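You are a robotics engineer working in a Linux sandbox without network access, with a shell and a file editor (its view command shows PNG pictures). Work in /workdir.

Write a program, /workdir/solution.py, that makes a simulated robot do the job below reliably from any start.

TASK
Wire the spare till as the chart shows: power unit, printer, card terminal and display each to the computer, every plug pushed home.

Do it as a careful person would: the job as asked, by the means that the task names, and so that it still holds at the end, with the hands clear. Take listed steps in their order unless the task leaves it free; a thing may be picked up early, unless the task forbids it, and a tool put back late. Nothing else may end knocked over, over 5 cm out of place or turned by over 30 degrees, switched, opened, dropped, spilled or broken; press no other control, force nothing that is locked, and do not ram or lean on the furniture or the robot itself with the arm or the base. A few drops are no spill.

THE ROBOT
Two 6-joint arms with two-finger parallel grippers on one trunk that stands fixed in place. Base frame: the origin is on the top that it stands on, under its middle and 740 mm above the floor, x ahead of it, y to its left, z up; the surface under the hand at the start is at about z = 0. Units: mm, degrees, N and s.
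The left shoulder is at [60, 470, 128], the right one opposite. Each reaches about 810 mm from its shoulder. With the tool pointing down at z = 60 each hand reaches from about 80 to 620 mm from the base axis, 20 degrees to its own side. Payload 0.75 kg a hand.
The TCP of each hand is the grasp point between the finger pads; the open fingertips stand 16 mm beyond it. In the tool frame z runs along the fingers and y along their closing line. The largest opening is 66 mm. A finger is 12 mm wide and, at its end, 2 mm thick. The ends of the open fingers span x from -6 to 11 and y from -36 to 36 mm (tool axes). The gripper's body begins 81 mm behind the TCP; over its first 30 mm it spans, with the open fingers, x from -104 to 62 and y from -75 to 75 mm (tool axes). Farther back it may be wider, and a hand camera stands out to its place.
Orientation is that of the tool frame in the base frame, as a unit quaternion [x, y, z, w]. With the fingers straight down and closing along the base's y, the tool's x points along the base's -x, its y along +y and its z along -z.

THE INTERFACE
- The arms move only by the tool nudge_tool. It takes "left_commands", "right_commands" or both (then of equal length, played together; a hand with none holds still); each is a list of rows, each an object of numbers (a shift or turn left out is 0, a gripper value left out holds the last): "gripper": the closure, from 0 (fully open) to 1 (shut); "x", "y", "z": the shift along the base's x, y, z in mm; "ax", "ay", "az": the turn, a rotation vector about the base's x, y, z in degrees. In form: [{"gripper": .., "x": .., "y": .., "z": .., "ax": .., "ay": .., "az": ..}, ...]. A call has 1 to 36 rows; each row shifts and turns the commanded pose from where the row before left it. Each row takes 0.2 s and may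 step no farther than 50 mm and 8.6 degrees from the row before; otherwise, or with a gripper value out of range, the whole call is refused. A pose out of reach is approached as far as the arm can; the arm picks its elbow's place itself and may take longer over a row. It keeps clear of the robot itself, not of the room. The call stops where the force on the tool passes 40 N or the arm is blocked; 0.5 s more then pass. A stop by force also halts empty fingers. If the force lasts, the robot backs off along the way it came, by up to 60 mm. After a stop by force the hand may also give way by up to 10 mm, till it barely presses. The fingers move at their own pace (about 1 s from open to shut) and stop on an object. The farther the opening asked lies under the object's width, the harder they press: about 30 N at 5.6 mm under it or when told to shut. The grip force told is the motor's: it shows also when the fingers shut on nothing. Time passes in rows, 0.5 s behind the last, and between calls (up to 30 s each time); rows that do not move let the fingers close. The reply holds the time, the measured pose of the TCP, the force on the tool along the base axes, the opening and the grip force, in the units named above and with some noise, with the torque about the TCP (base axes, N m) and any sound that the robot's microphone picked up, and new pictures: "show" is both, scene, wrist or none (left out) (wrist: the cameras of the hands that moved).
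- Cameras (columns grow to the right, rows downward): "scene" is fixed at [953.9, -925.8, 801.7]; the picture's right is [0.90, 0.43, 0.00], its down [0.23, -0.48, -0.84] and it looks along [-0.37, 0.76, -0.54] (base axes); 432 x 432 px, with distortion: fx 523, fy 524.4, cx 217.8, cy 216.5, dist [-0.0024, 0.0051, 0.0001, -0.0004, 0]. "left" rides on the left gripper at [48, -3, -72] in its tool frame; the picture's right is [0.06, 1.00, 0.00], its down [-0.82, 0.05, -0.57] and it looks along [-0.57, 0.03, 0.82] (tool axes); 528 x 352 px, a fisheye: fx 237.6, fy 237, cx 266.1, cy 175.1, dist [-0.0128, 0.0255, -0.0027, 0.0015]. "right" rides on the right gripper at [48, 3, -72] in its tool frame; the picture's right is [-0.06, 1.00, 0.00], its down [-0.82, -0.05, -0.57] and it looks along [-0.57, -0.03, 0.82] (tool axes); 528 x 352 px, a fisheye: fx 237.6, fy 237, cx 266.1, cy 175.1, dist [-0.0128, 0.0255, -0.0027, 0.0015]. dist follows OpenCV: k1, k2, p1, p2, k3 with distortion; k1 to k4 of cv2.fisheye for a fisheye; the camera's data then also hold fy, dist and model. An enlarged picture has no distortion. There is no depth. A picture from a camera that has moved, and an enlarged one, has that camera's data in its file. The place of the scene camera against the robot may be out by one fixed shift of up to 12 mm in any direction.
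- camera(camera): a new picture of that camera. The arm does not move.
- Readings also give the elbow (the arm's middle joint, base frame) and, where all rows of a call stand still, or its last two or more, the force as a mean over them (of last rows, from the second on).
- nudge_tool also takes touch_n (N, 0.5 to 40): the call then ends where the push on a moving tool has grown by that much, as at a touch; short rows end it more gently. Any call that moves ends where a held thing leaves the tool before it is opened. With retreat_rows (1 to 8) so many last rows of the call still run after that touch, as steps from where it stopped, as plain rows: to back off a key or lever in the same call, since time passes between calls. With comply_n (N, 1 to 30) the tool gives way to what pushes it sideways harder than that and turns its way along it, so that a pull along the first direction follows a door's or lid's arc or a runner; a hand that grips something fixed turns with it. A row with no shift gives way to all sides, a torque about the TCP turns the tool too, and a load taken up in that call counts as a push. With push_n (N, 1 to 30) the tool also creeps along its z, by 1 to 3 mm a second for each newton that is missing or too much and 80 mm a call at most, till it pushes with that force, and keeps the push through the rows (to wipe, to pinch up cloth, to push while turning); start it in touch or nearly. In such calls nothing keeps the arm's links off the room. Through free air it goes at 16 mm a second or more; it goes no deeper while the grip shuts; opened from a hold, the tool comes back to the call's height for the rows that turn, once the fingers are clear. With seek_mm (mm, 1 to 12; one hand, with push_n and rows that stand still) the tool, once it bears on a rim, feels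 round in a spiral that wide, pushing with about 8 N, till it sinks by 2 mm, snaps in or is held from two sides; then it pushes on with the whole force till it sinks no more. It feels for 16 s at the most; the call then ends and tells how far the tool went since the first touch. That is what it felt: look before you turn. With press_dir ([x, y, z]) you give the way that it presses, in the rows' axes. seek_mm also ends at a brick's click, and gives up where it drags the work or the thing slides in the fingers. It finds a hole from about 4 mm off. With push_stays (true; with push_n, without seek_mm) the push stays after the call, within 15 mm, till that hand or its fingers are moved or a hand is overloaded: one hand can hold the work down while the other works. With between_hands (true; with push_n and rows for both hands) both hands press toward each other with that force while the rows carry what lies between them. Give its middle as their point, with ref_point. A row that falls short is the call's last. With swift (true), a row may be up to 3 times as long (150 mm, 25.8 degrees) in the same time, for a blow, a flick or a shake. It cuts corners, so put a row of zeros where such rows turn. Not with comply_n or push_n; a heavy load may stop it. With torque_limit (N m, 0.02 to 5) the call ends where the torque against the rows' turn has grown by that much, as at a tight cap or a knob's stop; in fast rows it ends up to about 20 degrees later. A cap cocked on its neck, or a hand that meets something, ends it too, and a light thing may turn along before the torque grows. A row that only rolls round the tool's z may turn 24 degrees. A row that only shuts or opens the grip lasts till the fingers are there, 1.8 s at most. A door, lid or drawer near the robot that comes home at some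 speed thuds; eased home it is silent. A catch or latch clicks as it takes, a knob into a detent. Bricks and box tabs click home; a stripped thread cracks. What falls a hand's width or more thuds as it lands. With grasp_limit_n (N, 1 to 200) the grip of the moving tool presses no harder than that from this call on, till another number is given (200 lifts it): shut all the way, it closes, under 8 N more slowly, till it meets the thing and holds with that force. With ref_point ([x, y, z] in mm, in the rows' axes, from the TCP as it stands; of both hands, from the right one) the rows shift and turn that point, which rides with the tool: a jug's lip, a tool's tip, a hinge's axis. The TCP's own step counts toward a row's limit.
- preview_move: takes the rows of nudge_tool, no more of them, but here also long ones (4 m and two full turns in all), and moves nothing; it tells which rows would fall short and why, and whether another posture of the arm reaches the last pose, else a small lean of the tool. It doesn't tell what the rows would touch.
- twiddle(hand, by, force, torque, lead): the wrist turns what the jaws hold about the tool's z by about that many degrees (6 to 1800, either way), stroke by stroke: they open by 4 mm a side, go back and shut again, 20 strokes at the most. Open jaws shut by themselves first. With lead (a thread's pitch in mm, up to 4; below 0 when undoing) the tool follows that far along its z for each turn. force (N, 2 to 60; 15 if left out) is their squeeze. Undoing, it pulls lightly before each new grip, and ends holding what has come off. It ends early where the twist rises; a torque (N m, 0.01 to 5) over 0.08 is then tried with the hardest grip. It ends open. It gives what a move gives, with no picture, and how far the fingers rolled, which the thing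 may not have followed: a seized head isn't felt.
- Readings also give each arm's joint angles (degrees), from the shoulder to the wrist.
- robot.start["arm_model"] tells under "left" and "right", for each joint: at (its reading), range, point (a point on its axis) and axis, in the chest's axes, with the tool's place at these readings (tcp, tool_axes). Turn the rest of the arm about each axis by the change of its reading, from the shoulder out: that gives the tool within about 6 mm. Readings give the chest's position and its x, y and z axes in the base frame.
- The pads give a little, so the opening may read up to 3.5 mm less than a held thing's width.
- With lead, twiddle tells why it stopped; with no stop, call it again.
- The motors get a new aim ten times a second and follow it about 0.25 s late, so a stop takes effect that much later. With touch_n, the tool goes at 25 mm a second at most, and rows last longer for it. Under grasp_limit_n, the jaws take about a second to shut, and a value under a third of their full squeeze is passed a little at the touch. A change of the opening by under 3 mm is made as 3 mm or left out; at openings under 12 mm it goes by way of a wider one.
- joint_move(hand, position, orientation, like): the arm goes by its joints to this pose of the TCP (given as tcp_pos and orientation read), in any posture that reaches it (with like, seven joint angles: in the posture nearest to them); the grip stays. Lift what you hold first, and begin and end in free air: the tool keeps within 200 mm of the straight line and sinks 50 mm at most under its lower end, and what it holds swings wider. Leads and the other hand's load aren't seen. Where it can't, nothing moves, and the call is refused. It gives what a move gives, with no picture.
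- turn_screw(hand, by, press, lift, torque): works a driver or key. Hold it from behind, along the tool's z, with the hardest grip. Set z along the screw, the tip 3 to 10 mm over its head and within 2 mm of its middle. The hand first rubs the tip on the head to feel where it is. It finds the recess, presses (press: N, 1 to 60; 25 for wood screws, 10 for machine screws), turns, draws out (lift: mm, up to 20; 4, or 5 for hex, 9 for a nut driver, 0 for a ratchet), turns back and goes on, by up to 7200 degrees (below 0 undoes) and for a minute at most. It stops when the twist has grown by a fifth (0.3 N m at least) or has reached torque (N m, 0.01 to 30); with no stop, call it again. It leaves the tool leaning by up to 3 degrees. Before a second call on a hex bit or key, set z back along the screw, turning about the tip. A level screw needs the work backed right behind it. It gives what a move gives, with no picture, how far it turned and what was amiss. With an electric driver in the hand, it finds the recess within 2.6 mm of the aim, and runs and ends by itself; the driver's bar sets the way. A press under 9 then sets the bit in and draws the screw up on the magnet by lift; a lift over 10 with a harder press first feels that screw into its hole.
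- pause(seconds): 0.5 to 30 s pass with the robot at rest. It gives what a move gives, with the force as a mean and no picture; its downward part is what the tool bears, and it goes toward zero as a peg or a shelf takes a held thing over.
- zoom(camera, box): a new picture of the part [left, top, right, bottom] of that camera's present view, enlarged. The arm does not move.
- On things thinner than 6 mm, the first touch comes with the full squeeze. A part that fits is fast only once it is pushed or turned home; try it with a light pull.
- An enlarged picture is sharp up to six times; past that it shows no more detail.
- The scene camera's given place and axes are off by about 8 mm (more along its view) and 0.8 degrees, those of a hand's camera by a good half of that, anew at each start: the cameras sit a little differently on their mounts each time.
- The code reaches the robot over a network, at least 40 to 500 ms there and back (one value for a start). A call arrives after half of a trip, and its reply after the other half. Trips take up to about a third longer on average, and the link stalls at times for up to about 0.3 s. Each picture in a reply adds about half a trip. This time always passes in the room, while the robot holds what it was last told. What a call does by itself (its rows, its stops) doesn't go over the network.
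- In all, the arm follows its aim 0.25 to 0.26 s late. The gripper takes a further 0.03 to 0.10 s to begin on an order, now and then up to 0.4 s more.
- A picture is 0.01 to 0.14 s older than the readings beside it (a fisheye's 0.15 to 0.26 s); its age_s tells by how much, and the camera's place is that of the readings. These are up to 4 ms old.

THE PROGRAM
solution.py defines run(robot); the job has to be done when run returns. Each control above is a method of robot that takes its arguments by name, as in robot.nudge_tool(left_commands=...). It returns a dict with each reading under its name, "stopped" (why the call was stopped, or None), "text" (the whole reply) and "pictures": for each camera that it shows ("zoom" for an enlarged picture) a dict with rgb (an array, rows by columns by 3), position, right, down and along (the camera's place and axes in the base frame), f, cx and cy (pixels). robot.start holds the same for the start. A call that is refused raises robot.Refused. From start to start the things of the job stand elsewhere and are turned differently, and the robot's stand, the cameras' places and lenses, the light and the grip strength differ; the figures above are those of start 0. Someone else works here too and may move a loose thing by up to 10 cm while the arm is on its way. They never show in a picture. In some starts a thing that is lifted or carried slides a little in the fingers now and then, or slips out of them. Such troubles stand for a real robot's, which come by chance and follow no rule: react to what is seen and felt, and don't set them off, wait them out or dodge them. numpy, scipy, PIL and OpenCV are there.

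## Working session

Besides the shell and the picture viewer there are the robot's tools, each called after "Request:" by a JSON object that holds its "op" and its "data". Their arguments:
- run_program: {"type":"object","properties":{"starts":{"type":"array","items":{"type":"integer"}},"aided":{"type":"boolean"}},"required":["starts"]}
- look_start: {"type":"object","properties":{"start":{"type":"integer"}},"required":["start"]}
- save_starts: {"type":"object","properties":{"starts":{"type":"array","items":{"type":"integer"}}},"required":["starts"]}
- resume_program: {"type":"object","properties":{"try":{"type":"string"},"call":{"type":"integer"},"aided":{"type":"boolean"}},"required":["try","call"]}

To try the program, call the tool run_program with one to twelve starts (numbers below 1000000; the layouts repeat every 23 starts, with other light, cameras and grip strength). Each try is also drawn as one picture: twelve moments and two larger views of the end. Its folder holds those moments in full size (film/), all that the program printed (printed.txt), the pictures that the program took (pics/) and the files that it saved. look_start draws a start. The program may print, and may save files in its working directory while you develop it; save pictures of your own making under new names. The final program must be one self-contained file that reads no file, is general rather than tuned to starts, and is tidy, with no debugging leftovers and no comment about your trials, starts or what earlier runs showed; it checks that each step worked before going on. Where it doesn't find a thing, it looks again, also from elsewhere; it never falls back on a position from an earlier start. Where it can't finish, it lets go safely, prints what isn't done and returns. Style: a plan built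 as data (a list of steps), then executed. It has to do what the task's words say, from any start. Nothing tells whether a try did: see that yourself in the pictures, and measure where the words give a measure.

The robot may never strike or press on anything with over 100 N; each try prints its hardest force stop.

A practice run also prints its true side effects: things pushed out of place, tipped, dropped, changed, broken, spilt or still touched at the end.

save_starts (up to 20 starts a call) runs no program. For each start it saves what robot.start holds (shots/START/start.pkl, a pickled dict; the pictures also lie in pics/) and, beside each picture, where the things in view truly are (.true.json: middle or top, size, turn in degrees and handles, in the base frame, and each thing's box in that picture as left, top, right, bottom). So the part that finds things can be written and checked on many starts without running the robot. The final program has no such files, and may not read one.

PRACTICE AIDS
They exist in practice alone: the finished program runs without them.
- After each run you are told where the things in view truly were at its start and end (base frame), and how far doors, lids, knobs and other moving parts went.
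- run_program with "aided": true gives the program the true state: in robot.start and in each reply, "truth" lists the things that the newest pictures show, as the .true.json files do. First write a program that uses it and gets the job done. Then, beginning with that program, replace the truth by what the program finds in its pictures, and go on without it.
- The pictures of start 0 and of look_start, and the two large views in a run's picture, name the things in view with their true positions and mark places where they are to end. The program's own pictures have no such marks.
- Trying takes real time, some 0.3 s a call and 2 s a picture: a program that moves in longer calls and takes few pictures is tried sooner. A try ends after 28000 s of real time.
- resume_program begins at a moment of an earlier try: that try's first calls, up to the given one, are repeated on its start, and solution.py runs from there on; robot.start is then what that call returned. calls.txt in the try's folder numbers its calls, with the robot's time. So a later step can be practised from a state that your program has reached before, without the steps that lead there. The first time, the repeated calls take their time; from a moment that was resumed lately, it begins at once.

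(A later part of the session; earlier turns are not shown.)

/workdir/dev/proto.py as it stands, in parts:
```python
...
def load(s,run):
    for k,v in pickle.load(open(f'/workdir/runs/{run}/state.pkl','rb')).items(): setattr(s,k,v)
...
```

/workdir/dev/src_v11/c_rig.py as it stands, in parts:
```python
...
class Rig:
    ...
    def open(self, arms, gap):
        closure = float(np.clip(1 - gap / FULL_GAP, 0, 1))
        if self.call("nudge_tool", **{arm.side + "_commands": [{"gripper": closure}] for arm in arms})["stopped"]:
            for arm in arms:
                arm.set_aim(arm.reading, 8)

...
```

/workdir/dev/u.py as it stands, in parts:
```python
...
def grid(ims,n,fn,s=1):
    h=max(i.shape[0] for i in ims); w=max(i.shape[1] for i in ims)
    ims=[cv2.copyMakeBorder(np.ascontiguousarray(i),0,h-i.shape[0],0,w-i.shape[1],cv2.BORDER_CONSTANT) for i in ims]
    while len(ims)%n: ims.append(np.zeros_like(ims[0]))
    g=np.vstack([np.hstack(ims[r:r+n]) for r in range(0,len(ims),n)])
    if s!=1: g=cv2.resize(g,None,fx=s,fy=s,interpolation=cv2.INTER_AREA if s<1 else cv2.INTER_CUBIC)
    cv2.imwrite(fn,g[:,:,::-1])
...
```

View /workdir/v/a.png

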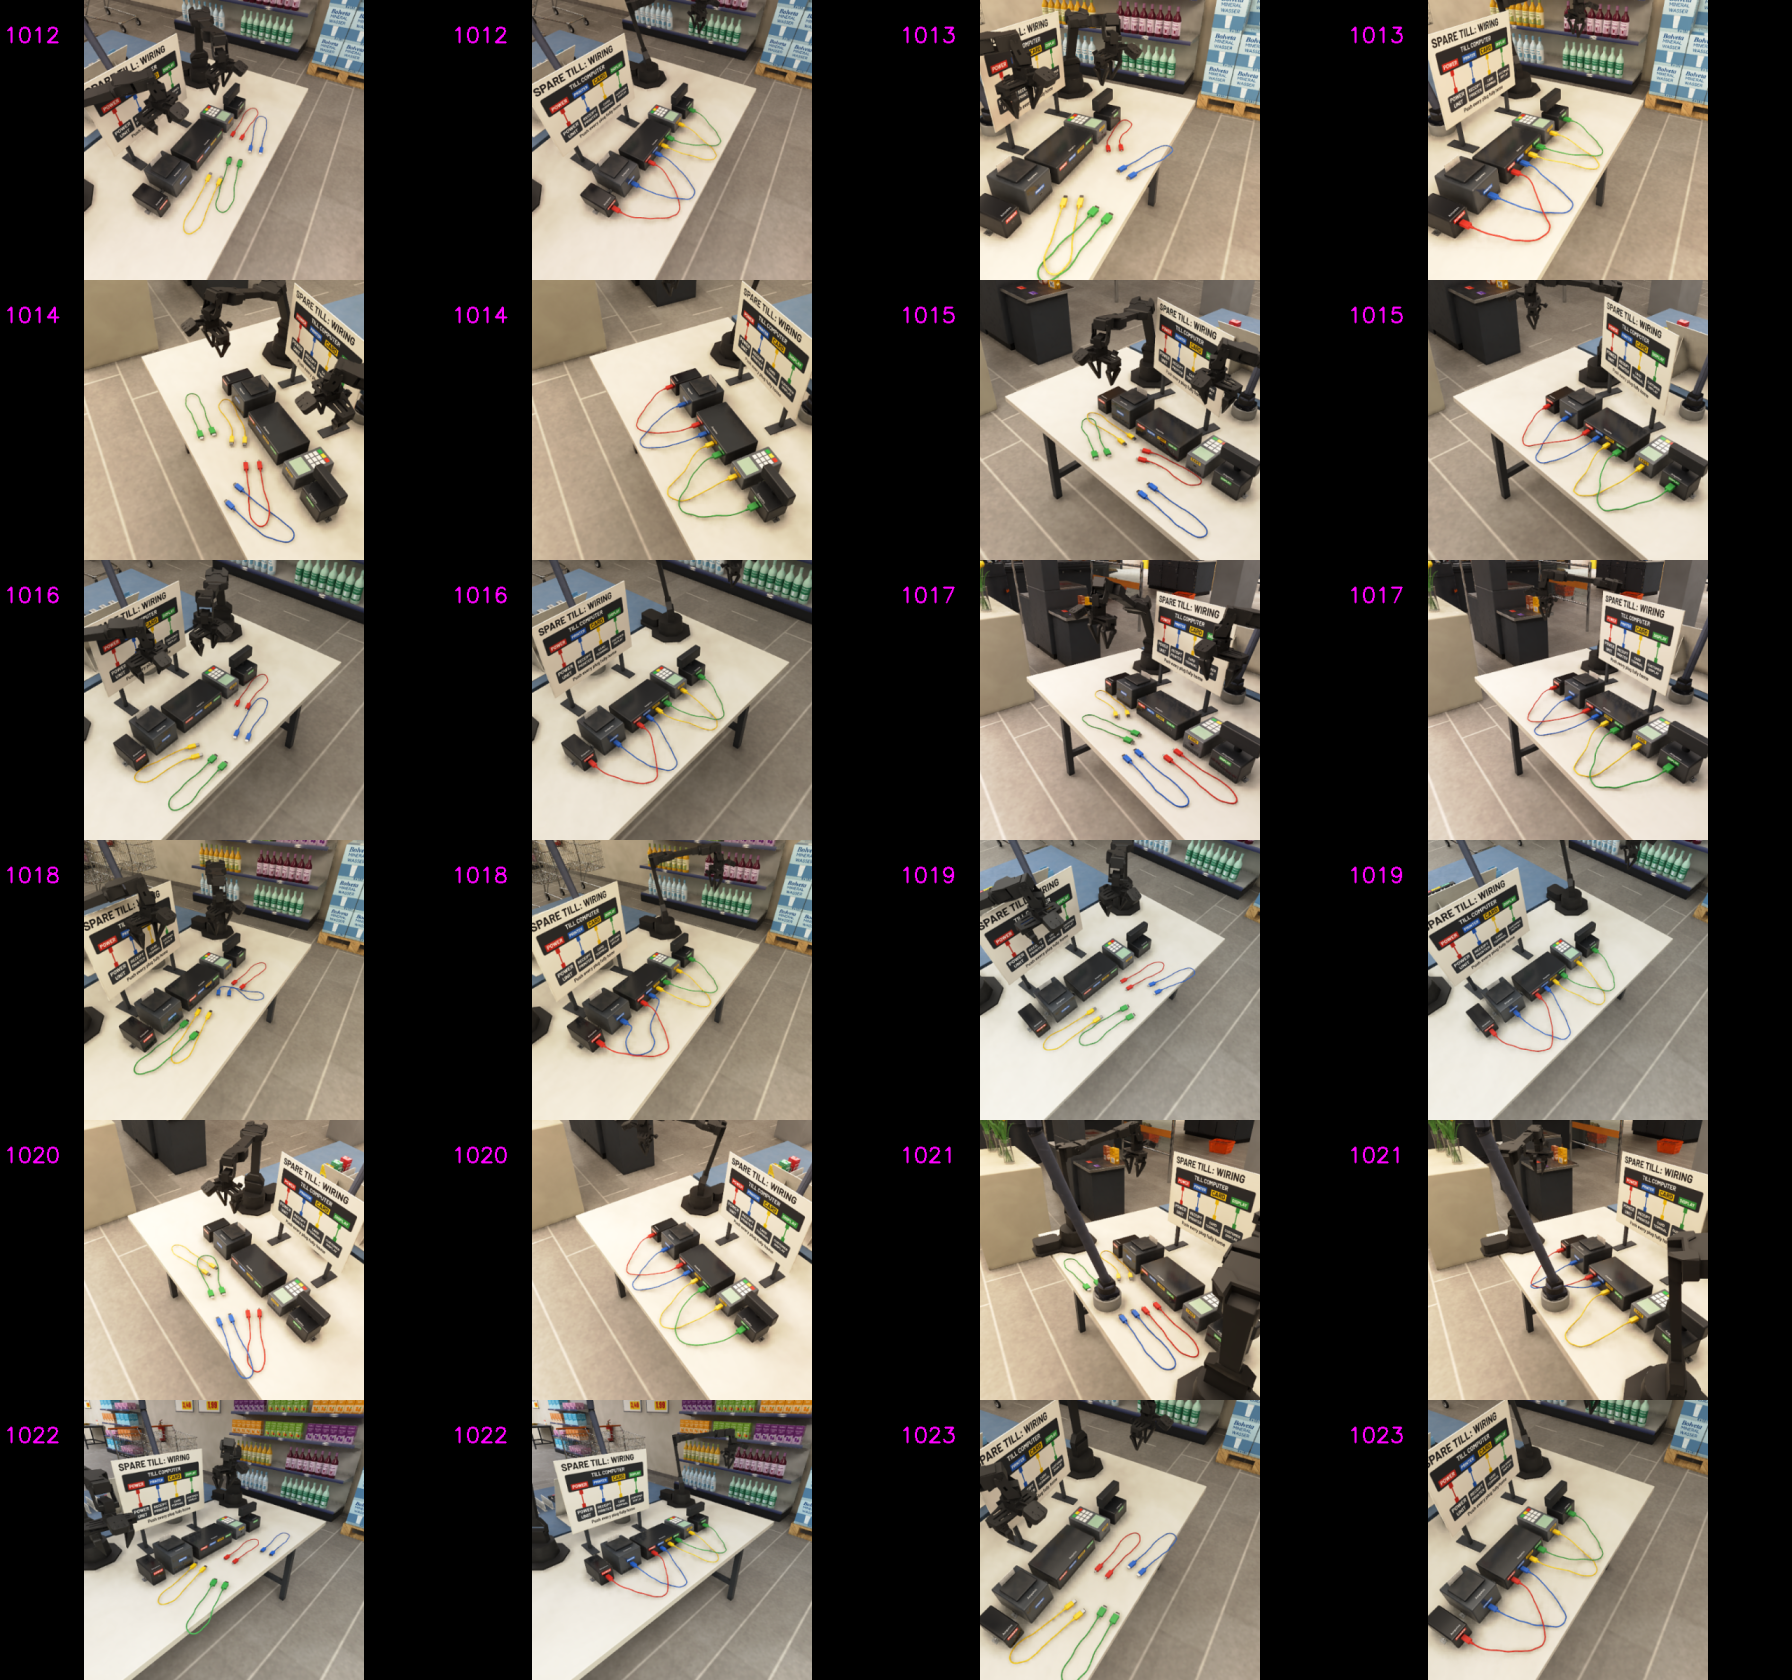

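Request:
{"op": "run_program", "data": {"starts": [1024,1025,1026,1027,1028,1029,1030,1031,1032,1033,1034,1035]}}

```text
start 1024: the program ran to its end; ended at 1612 s after 982 calls; force stops 1, the hardest at 40 N; side effects: none; picture: runs/075_start1024/film.png
truly, at the start (base frame, mm): red lead middle [476.0, 182.0, 3.0]; red plug middle [532.0, 62.0, 6.0], turned -165.0 degrees; red plug middle [486.0, 50.0, 6.0], turned -165.0 degrees; blue lead middle [605.0, 179.0, 3.0]; blue plug middle [627.0, 49.0, 6.0], turned 179.0 degrees; blue plug middle [579.0, 49.0, 6.0], turned 179.0 degrees; yellow lead middle [481.0, -319.0, 3.0]; yellow plug middle [541.0, -199.0, 6.0], turned -16.0 degrees; yellow plug middle [494.0, -186.0, 6.0], turned -16.0 degrees; green lead middle [575.0, -162.0, 3.0]; green plug middle [543.0, -38.0, 6.0], turned 17.0 degrees; green plug middle [497.0, -53.0, 6.0], turned 17.0 degrees; wiring chart middle [154.0, 30.0, 210.0], turned 82.0 degrees
truly, at the end (base frame, mm): red lead middle [557.0, -244.0, 16.0]; red plug middle [441.0, -360.0, 35.0], turned 90.0 degrees; red plug middle [441.0, -128.0, 35.0], turned 91.0 degrees; blue lead middle [564.0, -160.0, 15.0]; blue plug middle [441.0, -245.0, 36.0], turned 90.0 degrees; blue plug middle [441.0, -76.0, 36.0], turned 90.0 degrees; yellow lead middle [565.0, 53.0, 17.0]; yellow plug middle [439.0, 130.0, 36.0], turned 90.0 degrees; yellow plug middle [439.0, -24.0, 36.0], turned 90.0 degrees; green lead middle [558.0, 145.0, 19.0]; green plug middle [441.0, 250.0, 36.0], turned 90.0 degrees; green plug middle [441.0, 28.0, 37.0], turned 90.0 degrees
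Setback in trying to put the chart back: stopped in row 6 (left hand): the held thing left the tool; the commanded pose is now the measured one

start 1025: the program ran to its end; ended at 1616 s after 922 calls; force stops 0; side effects: none; picture: runs/075_start1025/film.png
truly, at the start (base frame, mm): red lead middle [464.0, 74.0, 3.0]; red plug middle [526.0, -32.0, 6.0], turned -146.0 degrees; red plug middle [487.0, -59.0, 6.0], turned -146.0 degrees; blue lead middle [636.0, 173.0, 3.0]; blue plug middle [595.0, 48.0, 6.0], turned 152.0 degrees; blue plug middle [553.0, 71.0, 6.0], turned 152.0 degrees; yellow lead middle [522.0, -279.0, 3.0]; yellow plug middle [516.0, -146.0, 6.0], turned 13.0 degrees; yellow plug middle [468.0, -155.0, 6.0], turned 14.0 degrees; green lead middle [584.0, -371.0, 4.0]; green plug middle [621.0, -235.0, 6.0], turned -7.0 degrees; green plug middle [573.0, -250.0, 6.0], turned -12.0 degrees; wiring chart middle [150.0, -180.0, 210.0], turned 96.0 degrees
truly, at the end (base frame, mm): red lead middle [555.0, -252.0, 19.0]; red plug middle [440.0, -360.0, 36.0], turned 91.0 degrees; red plug middle [440.0, -128.0, 36.0], turned 90.0 degrees; blue lead middle [564.0, -161.0, 15.0]; blue plug middle [441.0, -245.0, 36.0], turned 90.0 degrees; blue plug middle [441.0, -76.0, 35.0], turned 90.0 degrees; yellow lead middle [565.0, 58.0, 17.0]; yellow plug middle [439.0, 130.0, 36.0], turned 90.0 degrees; yellow plug middle [439.0, -24.0, 36.0], turned 90.0 degrees; green lead middle [559.0, 138.0, 18.0]; green plug middle [441.0, 250.0, 36.0], turned 90.0 degrees; green plug middle [441.0, 28.0, 36.0], turned 91.0 degrees

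start 1026: the program ran to its end; ended at 1666 s after 871 calls; force stops 0; side effects: none; picture: runs/075_start1026/film.png
truly, at the start (base frame, mm): red lead middle [464.0, 234.0, 3.0]; red plug middle [513.0, 122.0, 6.0], turned -153.0 degrees; red plug middle [470.0, 100.0, 6.0], turned -153.0 degrees; blue lead middle [553.0, 286.0, 3.0]; blue plug middle [606.0, 165.0, 6.0], turned -167.0 degrees; blue plug middle [559.0, 154.0, 6.0], turned -167.0 degrees; yellow lead middle [468.0, -149.0, 3.0]; yellow plug middle [533.0, -41.0, 6.0], turned -35.0 degrees; yellow plug middle [494.0, -14.0, 6.0], turned -35.0 degrees; green lead middle [593.0, -246.0, 3.0]; green plug middle [607.0, -114.0, 6.0], turned 5.0 degrees; green plug middle [559.0, -118.0, 6.0], turned 5.0 degrees; wiring chart middle [148.0, -89.0, 210.0], turned 87.0 degrees
truly, at the end (base frame, mm): red lead middle [557.0, -202.0, 15.0]; red plug middle [440.0, -310.0, 36.0], turned 90.0 degrees; red plug middle [441.0, -78.0, 35.0], turned 90.0 degrees; blue lead middle [564.0, -109.0, 17.0]; blue plug middle [440.0, -195.0, 36.0], turned 90.0 degrees; blue plug middle [441.0, -26.0, 36.0], turned 90.0 degrees; yellow lead middle [563.0, 119.0, 16.0]; yellow plug middle [439.0, 180.0, 36.0], turned 89.0 degrees; yellow plug middle [439.0, 26.0, 36.0], turned 90.0 degrees; green lead middle [559.0, 190.0, 18.0]; green plug middle [441.0, 300.0, 36.0], turned 90.0 degrees; green plug middle [441.0, 78.0, 36.0], turned 90.0 degrees

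start 1027: the program ran to its end; ended at 1393 s after 980 calls; force stops 1, the hardest at 40 N; side effects: none; picture: runs/075_start1027/film.png
truly, at the start (base frame, mm): red lead middle [488.0, 125.0, 3.0]; red plug middle [523.0, -2.0, 6.0], turned -175.0 degrees; red plug middle [476.0, -6.0, 6.0], turned -175.0 degrees; blue lead middle [617.0, 144.0, 3.0]; blue plug middle [636.0, 13.0, 6.0], turned 178.0 degrees; blue plug middle [588.0, 15.0, 6.0], turned 178.0 degrees; yellow lead middle [455.0, -346.0, 3.0]; yellow plug middle [503.0, -233.0, 6.0], turned -30.0 degrees; yellow plug middle [461.0, -209.0, 6.0], turned -30.0 degrees; green lead middle [553.0, -212.0, 3.0]; green plug middle [519.0, -85.0, 6.0], turned 23.0 degrees; green plug middle [475.0, -104.0, 6.0], turned 23.0 degrees; wiring chart middle [168.0, -184.0, 210.0], turned 89.0 degrees
truly, at the end (base frame, mm): red lead middle [557.0, -295.0, 18.0]; red plug middle [440.0, -410.0, 36.0], turned 90.0 degrees; red plug middle [440.0, -178.0, 36.0], turned 90.0 degrees; blue lead middle [564.0, -212.0, 15.0]; blue plug middle [441.0, -294.0, 35.0], turned 92.0 degrees; blue plug middle [441.0, -126.0, 36.0], turned 89.0 degrees; yellow lead middle [562.0, 21.0, 17.0]; yellow plug middle [439.0, 80.0, 36.0], turned 90.0 degrees; yellow plug middle [439.0, -74.0, 36.0], turned 90.0 degrees; green lead middle [560.0, 92.0, 18.0]; green plug middle [441.0, 200.0, 36.0], turned 90.0 degrees; green plug middle [442.0, -22.0, 36.0], turned 91.0 degrees

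start 1028: the program ran to its end; ended at 1263 s after 861 calls; force stops 0; side effects: none; picture: runs/075_start1028/film.png
truly, at the start (base frame, mm): red lead middle [466.0, 160.0, 3.0]; red plug middle [474.0, 25.0, 6.0], turned 157.0 degrees; red plug middle [430.0, 44.0, 6.0], turned 157.0 degrees; blue lead middle [536.0, 302.0, 3.0]; blue plug middle [547.0, 171.0, 6.0], turned 174.0 degrees; blue plug middle [499.0, 176.0, 6.0], turned 174.0 degrees; yellow lead middle [436.0, -219.0, 3.0]; yellow plug middle [459.0, -87.0, 6.0], turned 0.0 degrees; yellow plug middle [411.0, -88.0, 6.0], turned 0.0 degrees; green lead middle [538.0, -179.0, 3.0]; green plug middle [562.0, -49.0, 6.0], turned 0.0 degrees; green plug middle [514.0, -49.0, 6.0], turned 0.0 degrees; wiring chart middle [139.0, 6.0, 210.0], turned 92.0 degrees
truly, at the end (base frame, mm): red lead middle [505.0, -182.0, 15.0]; red plug middle [390.0, -310.0, 35.0], turned 90.0 degrees; red plug middle [391.0, -78.0, 35.0], turned 90.0 degrees; blue lead middle [514.0, -108.0, 17.0]; blue plug middle [391.0, -195.0, 36.0], turned 90.0 degrees; blue plug middle [391.0, -26.0, 36.0], turned 90.0 degrees; yellow lead middle [515.0, 104.0, 15.0]; yellow plug middle [389.0, 180.0, 36.0], turned 90.0 degrees; yellow plug middle [389.0, 26.0, 36.0], turned 90.0 degrees; green lead middle [509.0, 190.0, 17.0]; green plug middle [391.0, 300.0, 36.0], turned 90.0 degrees; green plug middle [391.0, 78.0, 36.0], turned 90.0 degrees

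start 1029: the program ran to its end; ended at 2341 s after 1276 calls; force stops 0; side effects: none; picture: runs/075_start1029/film.png
truly, at the start (base frame, mm): red lead middle [474.0, 147.0, 3.0]; red plug middle [533.0, 29.0, 6.0], turned -164.0 degrees; red plug middle [487.0, 16.0, 6.0], turned -164.0 degrees; blue lead middle [671.0, 183.0, -1.0]; blue plug middle [629.0, 58.0, 6.0], turned 151.0 degrees; blue plug middle [587.0, 81.0, 6.0], turned 151.0 degrees; yellow lead middle [519.0, -315.0, 4.0]; yellow plug middle [526.0, -181.0, 6.0], turned 3.0 degrees; yellow plug middle [477.0, -188.0, 6.0], turned 10.0 degrees; green lead middle [532.0, -260.0, 3.0]; green plug middle [622.0, -165.0, 6.0], turned -34.0 degrees; green plug middle [583.0, -137.0, 6.0], turned -33.0 degrees; wiring chart middle [184.0, 61.0, 210.0], turned 75.0 degrees
truly, at the end (base frame, mm): red lead middle [557.0, -245.0, 17.0]; red plug middle [440.0, -360.0, 35.0], turned 90.0 degrees; red plug middle [440.0, -128.0, 36.0], turned 90.0 degrees; blue lead middle [563.0, -161.0, 13.0]; blue plug middle [440.0, -245.0, 36.0], turned 90.0 degrees; blue plug middle [441.0, -76.0, 35.0], turned 90.0 degrees; yellow lead middle [514.0, 124.0, 23.0]; yellow plug middle [439.0, 130.0, 36.0], turned 92.0 degrees; yellow plug middle [439.0, -24.0, 36.0], turned 91.0 degrees; green lead middle [559.0, 135.0, 19.0]; green plug middle [442.0, 250.0, 35.0], turned 89.0 degrees; green plug middle [441.0, 28.0, 36.0], turned 91.0 degrees
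Setback in trying to clear the yellow lead away: the cord is not where it was seen
Setback in trying to clear the yellow lead away: the fingers did not get the cord alone
Setback in trying to connect the display: the jaws shut to 21.6 mm, which is not the plug's width
Setback in trying to connect the display: the plug is not in the fingers

start 1030: the program ran to its end; ended at 1390 s after 896 calls; force stops 0; side effects: none; picture: runs/075_start1030/film.png
truly, at the start (base frame, mm): red lead middle [502.0, 93.0, 3.0]; red plug middle [552.0, -36.0, 6.0], turned -169.0 degrees; red plug middle [501.0, -34.0, 6.0], turned -165.0 degrees; blue lead middle [514.0, 161.0, 4.0]; blue plug middle [596.0, 58.0, 6.0], turned -150.0 degrees; blue plug middle [554.0, 34.0, 6.0], turned -152.0 degrees; yellow lead middle [458.0, -282.0, 3.0]; yellow plug middle [501.0, -161.0, 6.0], turned -20.0 degrees; yellow plug middle [456.0, -145.0, 6.0], turned -20.0 degrees; green lead middle [614.0, -260.0, 3.0]; green plug middle [640.0, -130.0, 6.0], turned -1.0 degrees; green plug middle [592.0, -129.0, 6.0], turned -1.0 degrees; wiring chart middle [146.0, -140.0, 210.0], turned 94.0 degrees
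truly, at the end (base frame, mm): red lead middle [557.0, -245.0, 16.0]; red plug middle [440.0, -360.0, 35.0], turned 90.0 degrees; red plug middle [441.0, -128.0, 35.0], turned 90.0 degrees; blue lead middle [564.0, -159.0, 15.0]; blue plug middle [441.0, -245.0, 35.0], turned 90.0 degrees; blue plug middle [441.0, -76.0, 36.0], turned 90.0 degrees; yellow lead middle [564.0, 66.0, 16.0]; yellow plug middle [439.0, 130.0, 36.0], turned 90.0 degrees; yellow plug middle [439.0, -24.0, 36.0], turned 90.0 degrees; green lead middle [559.0, 140.0, 18.0]; green plug middle [441.0, 250.0, 36.0], turned 90.0 degrees; green plug middle [441.0, 28.0, 36.0], turned 90.0 degrees

start 1031: the program ran to its end; ended at 1440 s after 979 calls; force stops 0; side effects: none; picture: runs/075_start1031/film.png
truly, at the start (base frame, mm): red lead middle [504.0, 1.0, 3.0]; red plug middle [531.0, -128.0, 6.0], turned -179.0 degrees; red plug middle [483.0, -129.0, 6.0], turned -179.0 degrees; blue lead middle [626.0, -25.0, 3.0]; blue plug middle [644.0, -156.0, 6.0], turned 177.0 degrees; blue plug middle [596.0, -154.0, 6.0], turned 177.0 degrees; yellow lead middle [479.0, -373.0, 3.0]; yellow plug middle [525.0, -250.0, 6.0], turned -15.0 degrees; yellow plug middle [479.0, -238.0, 6.0], turned -15.0 degrees; green lead middle [602.0, -451.0, 3.0]; green plug middle [611.0, -319.0, 6.0], turned 7.0 degrees; green plug middle [563.0, -325.0, 6.0], turned 7.0 degrees; wiring chart middle [191.0, -36.0, 210.0], turned 95.0 degrees
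truly, at the end (base frame, mm): red lead middle [557.0, -342.0, 16.0]; red plug middle [440.0, -460.0, 35.0], turned 90.0 degrees; red plug middle [441.0, -228.0, 35.0], turned 90.0 degrees; blue lead middle [564.0, -262.0, 17.0]; blue plug middle [440.0, -345.0, 36.0], turned 90.0 degrees; blue plug middle [441.0, -176.0, 36.0], turned 90.0 degrees; yellow lead middle [564.0, -49.0, 15.0]; yellow plug middle [439.0, 30.0, 36.0], turned 90.0 degrees; yellow plug middle [439.0, -124.0, 36.0], turned 90.0 degrees; green lead middle [559.0, 39.0, 17.0]; green plug middle [441.0, 150.0, 36.0], turned 90.0 degrees; green plug middle [441.0, -72.0, 36.0], turned 90.0 degrees

start 1032: the program ran to its end; ended at 1509 s after 950 calls; force stops 0; side effects: none; picture: runs/075_start1032/film.png
truly, at the start (base frame, mm): red lead middle [462.0, 139.0, 3.0]; red plug middle [508.0, 20.0, 6.0], turned -162.0 degrees; red plug middle [463.0, 5.0, 6.0], turned -162.0 degrees; blue lead middle [515.0, 24.0, 3.0]; blue plug middle [518.0, -108.0, 6.0], turned 171.0 degrees; blue plug middle [470.0, -100.0, 6.0], turned 171.0 degrees; yellow lead middle [458.0, -353.0, 3.0]; yellow plug middle [507.0, -236.0, 6.0], turned -25.0 degrees; yellow plug middle [463.0, -215.0, 6.0], turned -25.0 degrees; green lead middle [635.0, -311.0, 3.0]; green plug middle [621.0, -180.0, 6.0], turned 16.0 degrees; green plug middle [575.0, -193.0, 6.0], turned 16.0 degrees; wiring chart middle [83.0, -176.0, 210.0], turned 39.0 degrees
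truly, at the end (base frame, mm): red lead middle [556.0, -301.0, 17.0]; red plug middle [440.0, -410.0, 36.0], turned 90.0 degrees; red plug middle [440.0, -178.0, 36.0], turned 90.0 degrees; blue lead middle [564.0, -212.0, 16.0]; blue plug middle [441.0, -295.0, 35.0], turned 91.0 degrees; blue plug middle [441.0, -126.0, 36.0], turned 90.0 degrees; yellow lead middle [563.0, 20.0, 16.0]; yellow plug middle [439.0, 80.0, 36.0], turned 89.0 degrees; yellow plug middle [439.0, -74.0, 36.0], turned 90.0 degrees; green lead middle [559.0, 90.0, 17.0]; green plug middle [441.0, 200.0, 36.0], turned 89.0 degrees; green plug middle [441.0, -22.0, 35.0], turned 90.0 degrees

start 1033: the program ran to its end; ended at 3848 s after 2066 calls; force stops 0; side effects: none; picture: runs/075_start1033/film.png
truly, at the start (base frame, mm): red lead middle [554.0, 326.0, 3.0]; red plug middle [522.0, 198.0, 6.0], turned 156.0 degrees; red plug middle [478.0, 218.0, 6.0], turned 156.0 degrees; blue lead middle [652.0, 174.0, 2.0]; blue plug middle [631.0, 44.0, 6.0], turned 160.0 degrees; blue plug middle [586.0, 60.0, 6.0], turned 160.0 degrees; yellow lead middle [469.0, -161.0, 3.0]; yellow plug middle [503.0, -31.0, 6.0], turned -5.0 degrees; yellow plug middle [456.0, -27.0, 6.0], turned -5.0 degrees; green lead middle [618.0, -192.0, 3.0]; green plug middle [642.0, -62.0, 6.0], turned 0.0 degrees; green plug middle [594.0, -62.0, 6.0], turned 0.0 degrees; wiring chart middle [213.0, 13.0, 210.0], turned 94.0 degrees
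truly, at the end (base frame, mm): red lead middle [556.0, -148.0, 15.0]; red plug middle [440.0, -260.0, 36.0], turned 91.0 degrees; red plug middle [441.0, -29.0, 36.0], turned 88.0 degrees; blue lead middle [565.0, -88.0, 14.0]; blue plug middle [493.0, 46.0, 10.0], turned 49.0 degrees; blue plug middle [441.0, -145.0, 36.0], turned 91.0 degrees; yellow lead middle [564.0, 157.0, 13.0]; yellow plug middle [439.0, 230.0, 36.0], turned 89.0 degrees; yellow plug middle [439.0, 77.0, 35.0], turned 92.0 degrees; green lead middle [558.0, 240.0, 17.0]; green plug middle [441.0, 350.0, 36.0], turned 90.0 degrees; green plug middle [441.0, 128.0, 35.0], turned 90.0 degrees
Setback in trying to connect the printer: the jaws shut to 11.1 mm, which is not the plug's width
Setback in trying to connect the printer: the jaws shut to 10.9 mm, which is not the plug's width
Setback in trying to connect the printer: the fingers did not get the cord alone
Setback in trying to connect the printer: the fingers did not get the cord alone
Setback in trying to connect the printer: the cord is not where it was seen
Not done: connect the printer
Setback in trying to finish connecting the printer: the cord is not where it was seen
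Setback in trying to finish connecting the printer: the fingers did not get the cord alone
Setback in trying to finish connecting the printer: the fingers did not get the cord alone
Not done: finish connecting the printer
Setback in trying to finish connecting the printer: a plug does not come to lie so that it can be plugged in
Setback in trying to finish connecting the printer: a plug does not come to lie so that it can be plugged in
Setback in trying to finish connecting the printer: the jaws shut to 0.0 mm, which is not the plug's width
Not done: finish connecting the printer
Not done: the printer is not connected

start 1034: the program ran to its end; ended at 1387 s after 898 calls; force stops 0; side effects: none; picture: runs/075_start1034/film.png
truly, at the start (base frame, mm): red lead middle [468.0, 124.0, 3.0]; red plug middle [509.0, -1.0, 6.0], turned -171.0 degrees; red plug middle [461.0, -9.0, 6.0], turned -171.0 degrees; blue lead middle [586.0, 157.0, 3.0]; blue plug middle [617.0, 28.0, 6.0], turned -177.0 degrees; blue plug middle [569.0, 26.0, 6.0], turned -177.0 degrees; yellow lead middle [465.0, -325.0, 3.0]; yellow plug middle [520.0, -208.0, 6.0], turned -25.0 degrees; yellow plug middle [476.0, -188.0, 6.0], turned -25.0 degrees; green lead middle [582.0, -241.0, 3.0]; green plug middle [614.0, -113.0, 6.0], turned -3.0 degrees; green plug middle [566.0, -110.0, 6.0], turned -3.0 degrees; wiring chart middle [158.0, -108.0, 210.0], turned 98.0 degrees
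truly, at the end (base frame, mm): red lead middle [557.0, -244.0, 16.0]; red plug middle [440.0, -360.0, 35.0], turned 90.0 degrees; red plug middle [441.0, -128.0, 35.0], turned 90.0 degrees; blue lead middle [564.0, -162.0, 16.0]; blue plug middle [441.0, -245.0, 36.0], turned 90.0 degrees; blue plug middle [441.0, -76.0, 36.0], turned 90.0 degrees; yellow lead middle [563.0, 68.0, 16.0]; yellow plug middle [439.0, 130.0, 36.0], turned 90.0 degrees; yellow plug middle [439.0, -24.0, 36.0], turned 90.0 degrees; green lead middle [559.0, 138.0, 18.0]; green plug middle [441.0, 250.0, 36.0], turned 90.0 degrees; green plug middle [441.0, 28.0, 36.0], turned 90.0 degrees

start 1035: the program ran to its end; ended at 1424 s after 929 calls; force stops 1, the hardest at 40 N; side effects: none; picture: runs/075_start1035/film.png
truly, at the start (base frame, mm): red lead middle [473.0, 280.0, 3.0]; red plug middle [504.0, 152.0, 6.0], turned -177.0 degrees; red plug middle [456.0, 149.0, 6.0], turned -177.0 degrees; blue lead middle [555.0, 243.0, 3.0]; blue plug middle [614.0, 124.0, 6.0], turned -164.0 degrees; blue plug middle [567.0, 111.0, 6.0], turned -164.0 degrees; yellow lead middle [526.0, -241.0, 3.0]; yellow plug middle [531.0, -108.0, 6.0], turned 8.0 degrees; yellow plug middle [484.0, -114.0, 6.0], turned 8.0 degrees; green lead middle [575.0, -120.0, 3.0]; green plug middle [563.0, 11.0, 6.0], turned 13.0 degrees; green plug middle [517.0, 0.0, 6.0], turned 13.0 degrees; wiring chart middle [169.0, -50.0, 210.0], turned 86.0 degrees
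truly, at the end (base frame, mm): red lead middle [557.0, -194.0, 15.0]; red plug middle [440.0, -310.0, 35.0], turned 91.0 degrees; red plug middle [441.0, -78.0, 35.0], turned 89.0 degrees; blue lead middle [564.0, -110.0, 16.0]; blue plug middle [441.0, -195.0, 35.0], turned 90.0 degrees; blue plug middle [441.0, -26.0, 36.0], turned 90.0 degrees; yellow lead middle [565.0, 102.0, 16.0]; yellow plug middle [439.0, 180.0, 36.0], turned 90.0 degrees; yellow plug middle [439.0, 26.0, 36.0], turned 90.0 degrees; green lead middle [559.0, 191.0, 18.0]; green plug middle [441.0, 300.0, 36.0], turned 90.0 degrees; green plug middle [441.0, 78.0, 37.0], turned 90.0 degrees
```

```bash
cd /workdir/runs/075_start1033; ls pics | wc -l; ls pics | head -12; ls pics | tail -5; head -20 calls.txt | cut -c1-200; wc -l calls.txt; ls film
```

```text
1392
000_left.json
000_left.png
000_right.json
000_right.png
000_scene.json
000_scene.png
005_zoom.json
005_zoom.png
006_zoom.json
006_zoom.png
007_zoom.json
007_zoom.png
993_zoom.png
998_zoom.json
998_zoom.png
999_zoom.json
999_zoom.png
1 1.0 s joint_move
2 2.2 s joint_move
3 8.5 s nudge_tool
4 8.9 s zoom
5 9.6 s zoom
6 10.2 s zoom
7 10.8 s zoom
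8 11.4 s zoom
9 12.0 s zoom
10 12.7 s zoom
11 13.3 s zoom
12 14.0 s zoom
13 14.6 s zoom
14 15.3 s zoom
15 15.9 s zoom
16 16.5 s zoom
17 17.2 s zoom
18 17.8 s zoom
19 20.7 s zoom
20 21.3 s zoom
2066 calls.txt
00_0s.png
01_91s.png
02_202s.png
03_321s.png
04_635s.png
05_964s.png
06_1323s.png
07_1807s.png
08_2474s.png
09_2894s.png
10_3379s.png
11_3848s.png
```

View /workdir/runs/075_start1033/film.png

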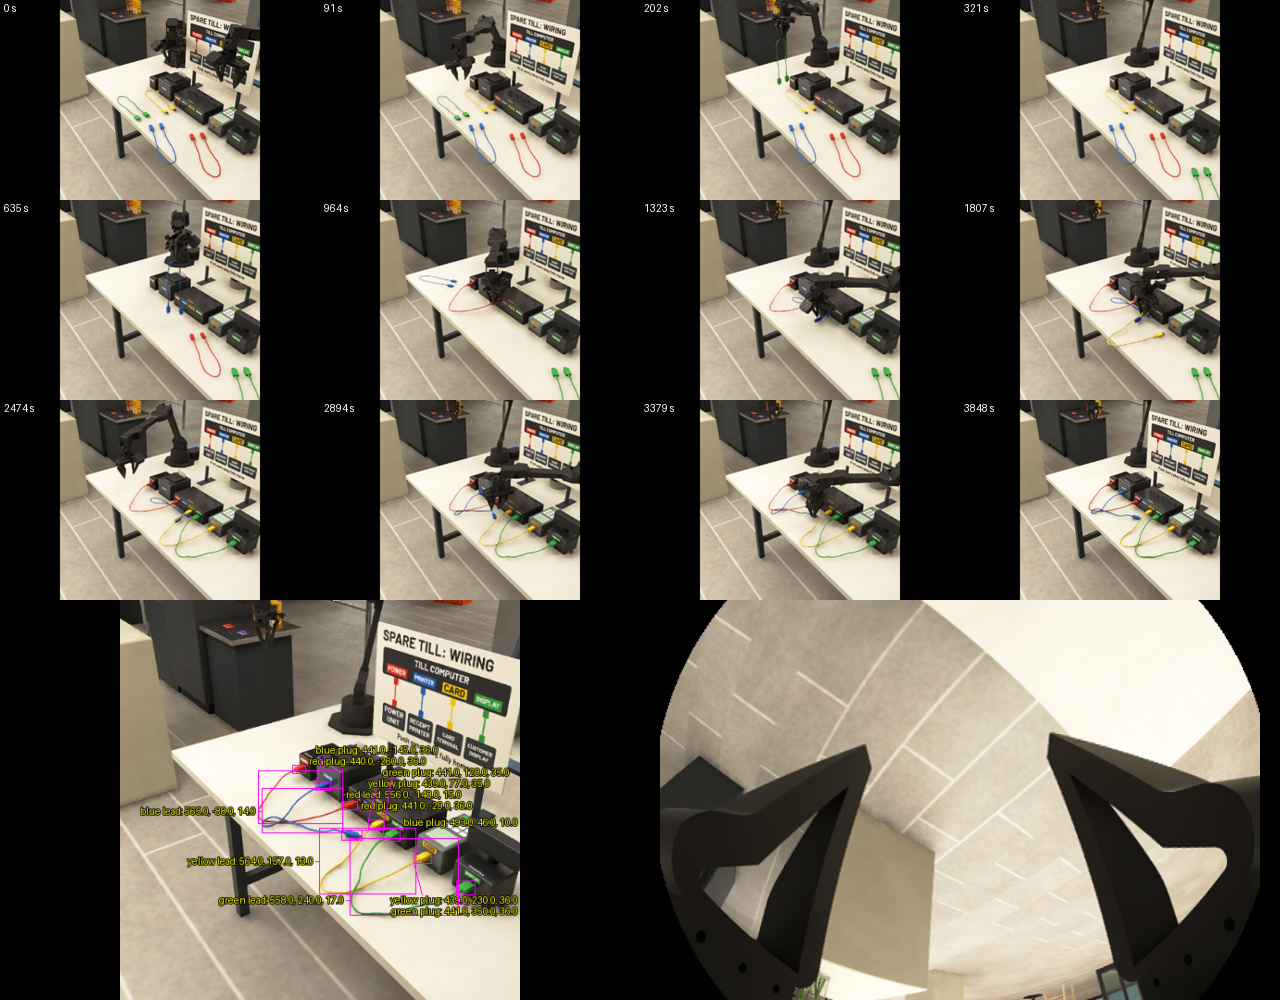

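```bash
cd /workdir/dev; cat > raw.py <<'E'
import cv2,glob,sys,json,numpy as np
from u import grid
d='/workdir/runs/'+sys.argv[1]; a,b=map(float,sys.argv[2:4])
T={int(l.split()[0]):float(l.split()[1]) for l in open(d+'/calls.txt')}
sc=json.load(open(d+'/pics/000_scene.json'))
ims=[]
for f in sorted(glob.glob(d+'/pics/*_zoom.png'),key=lambda f:int(f.split('/')[-1].split('_')[0])):
    n=int(f.split('/')[-1].split('_')[0]); t=T.get(n-1,0)
    if not a<=t<=b: continue
    j=json.load(open(f[:-3]+'json'))
    k=[k for k in j if 'pos' in k][0]
    if np.linalg.norm(np.subtract(j[k],sc[k]))<1: continue
    im=np.ascontiguousarray(cv2.resize(cv2.imread(f),(528,528))[...,::-1]); cv2.putText(im,f'{n-1} {t:.0f}s',(5,40),0,1.3,(255,0,255),3); ims.append(im)
print(len(ims))
grid(ims,int(sys.argv[4]),'/workdir/v/a.png',float(sys.argv[5]))
E
python raw.py 075_start1033 1130 1600 7 0.45
```

```text
25
```

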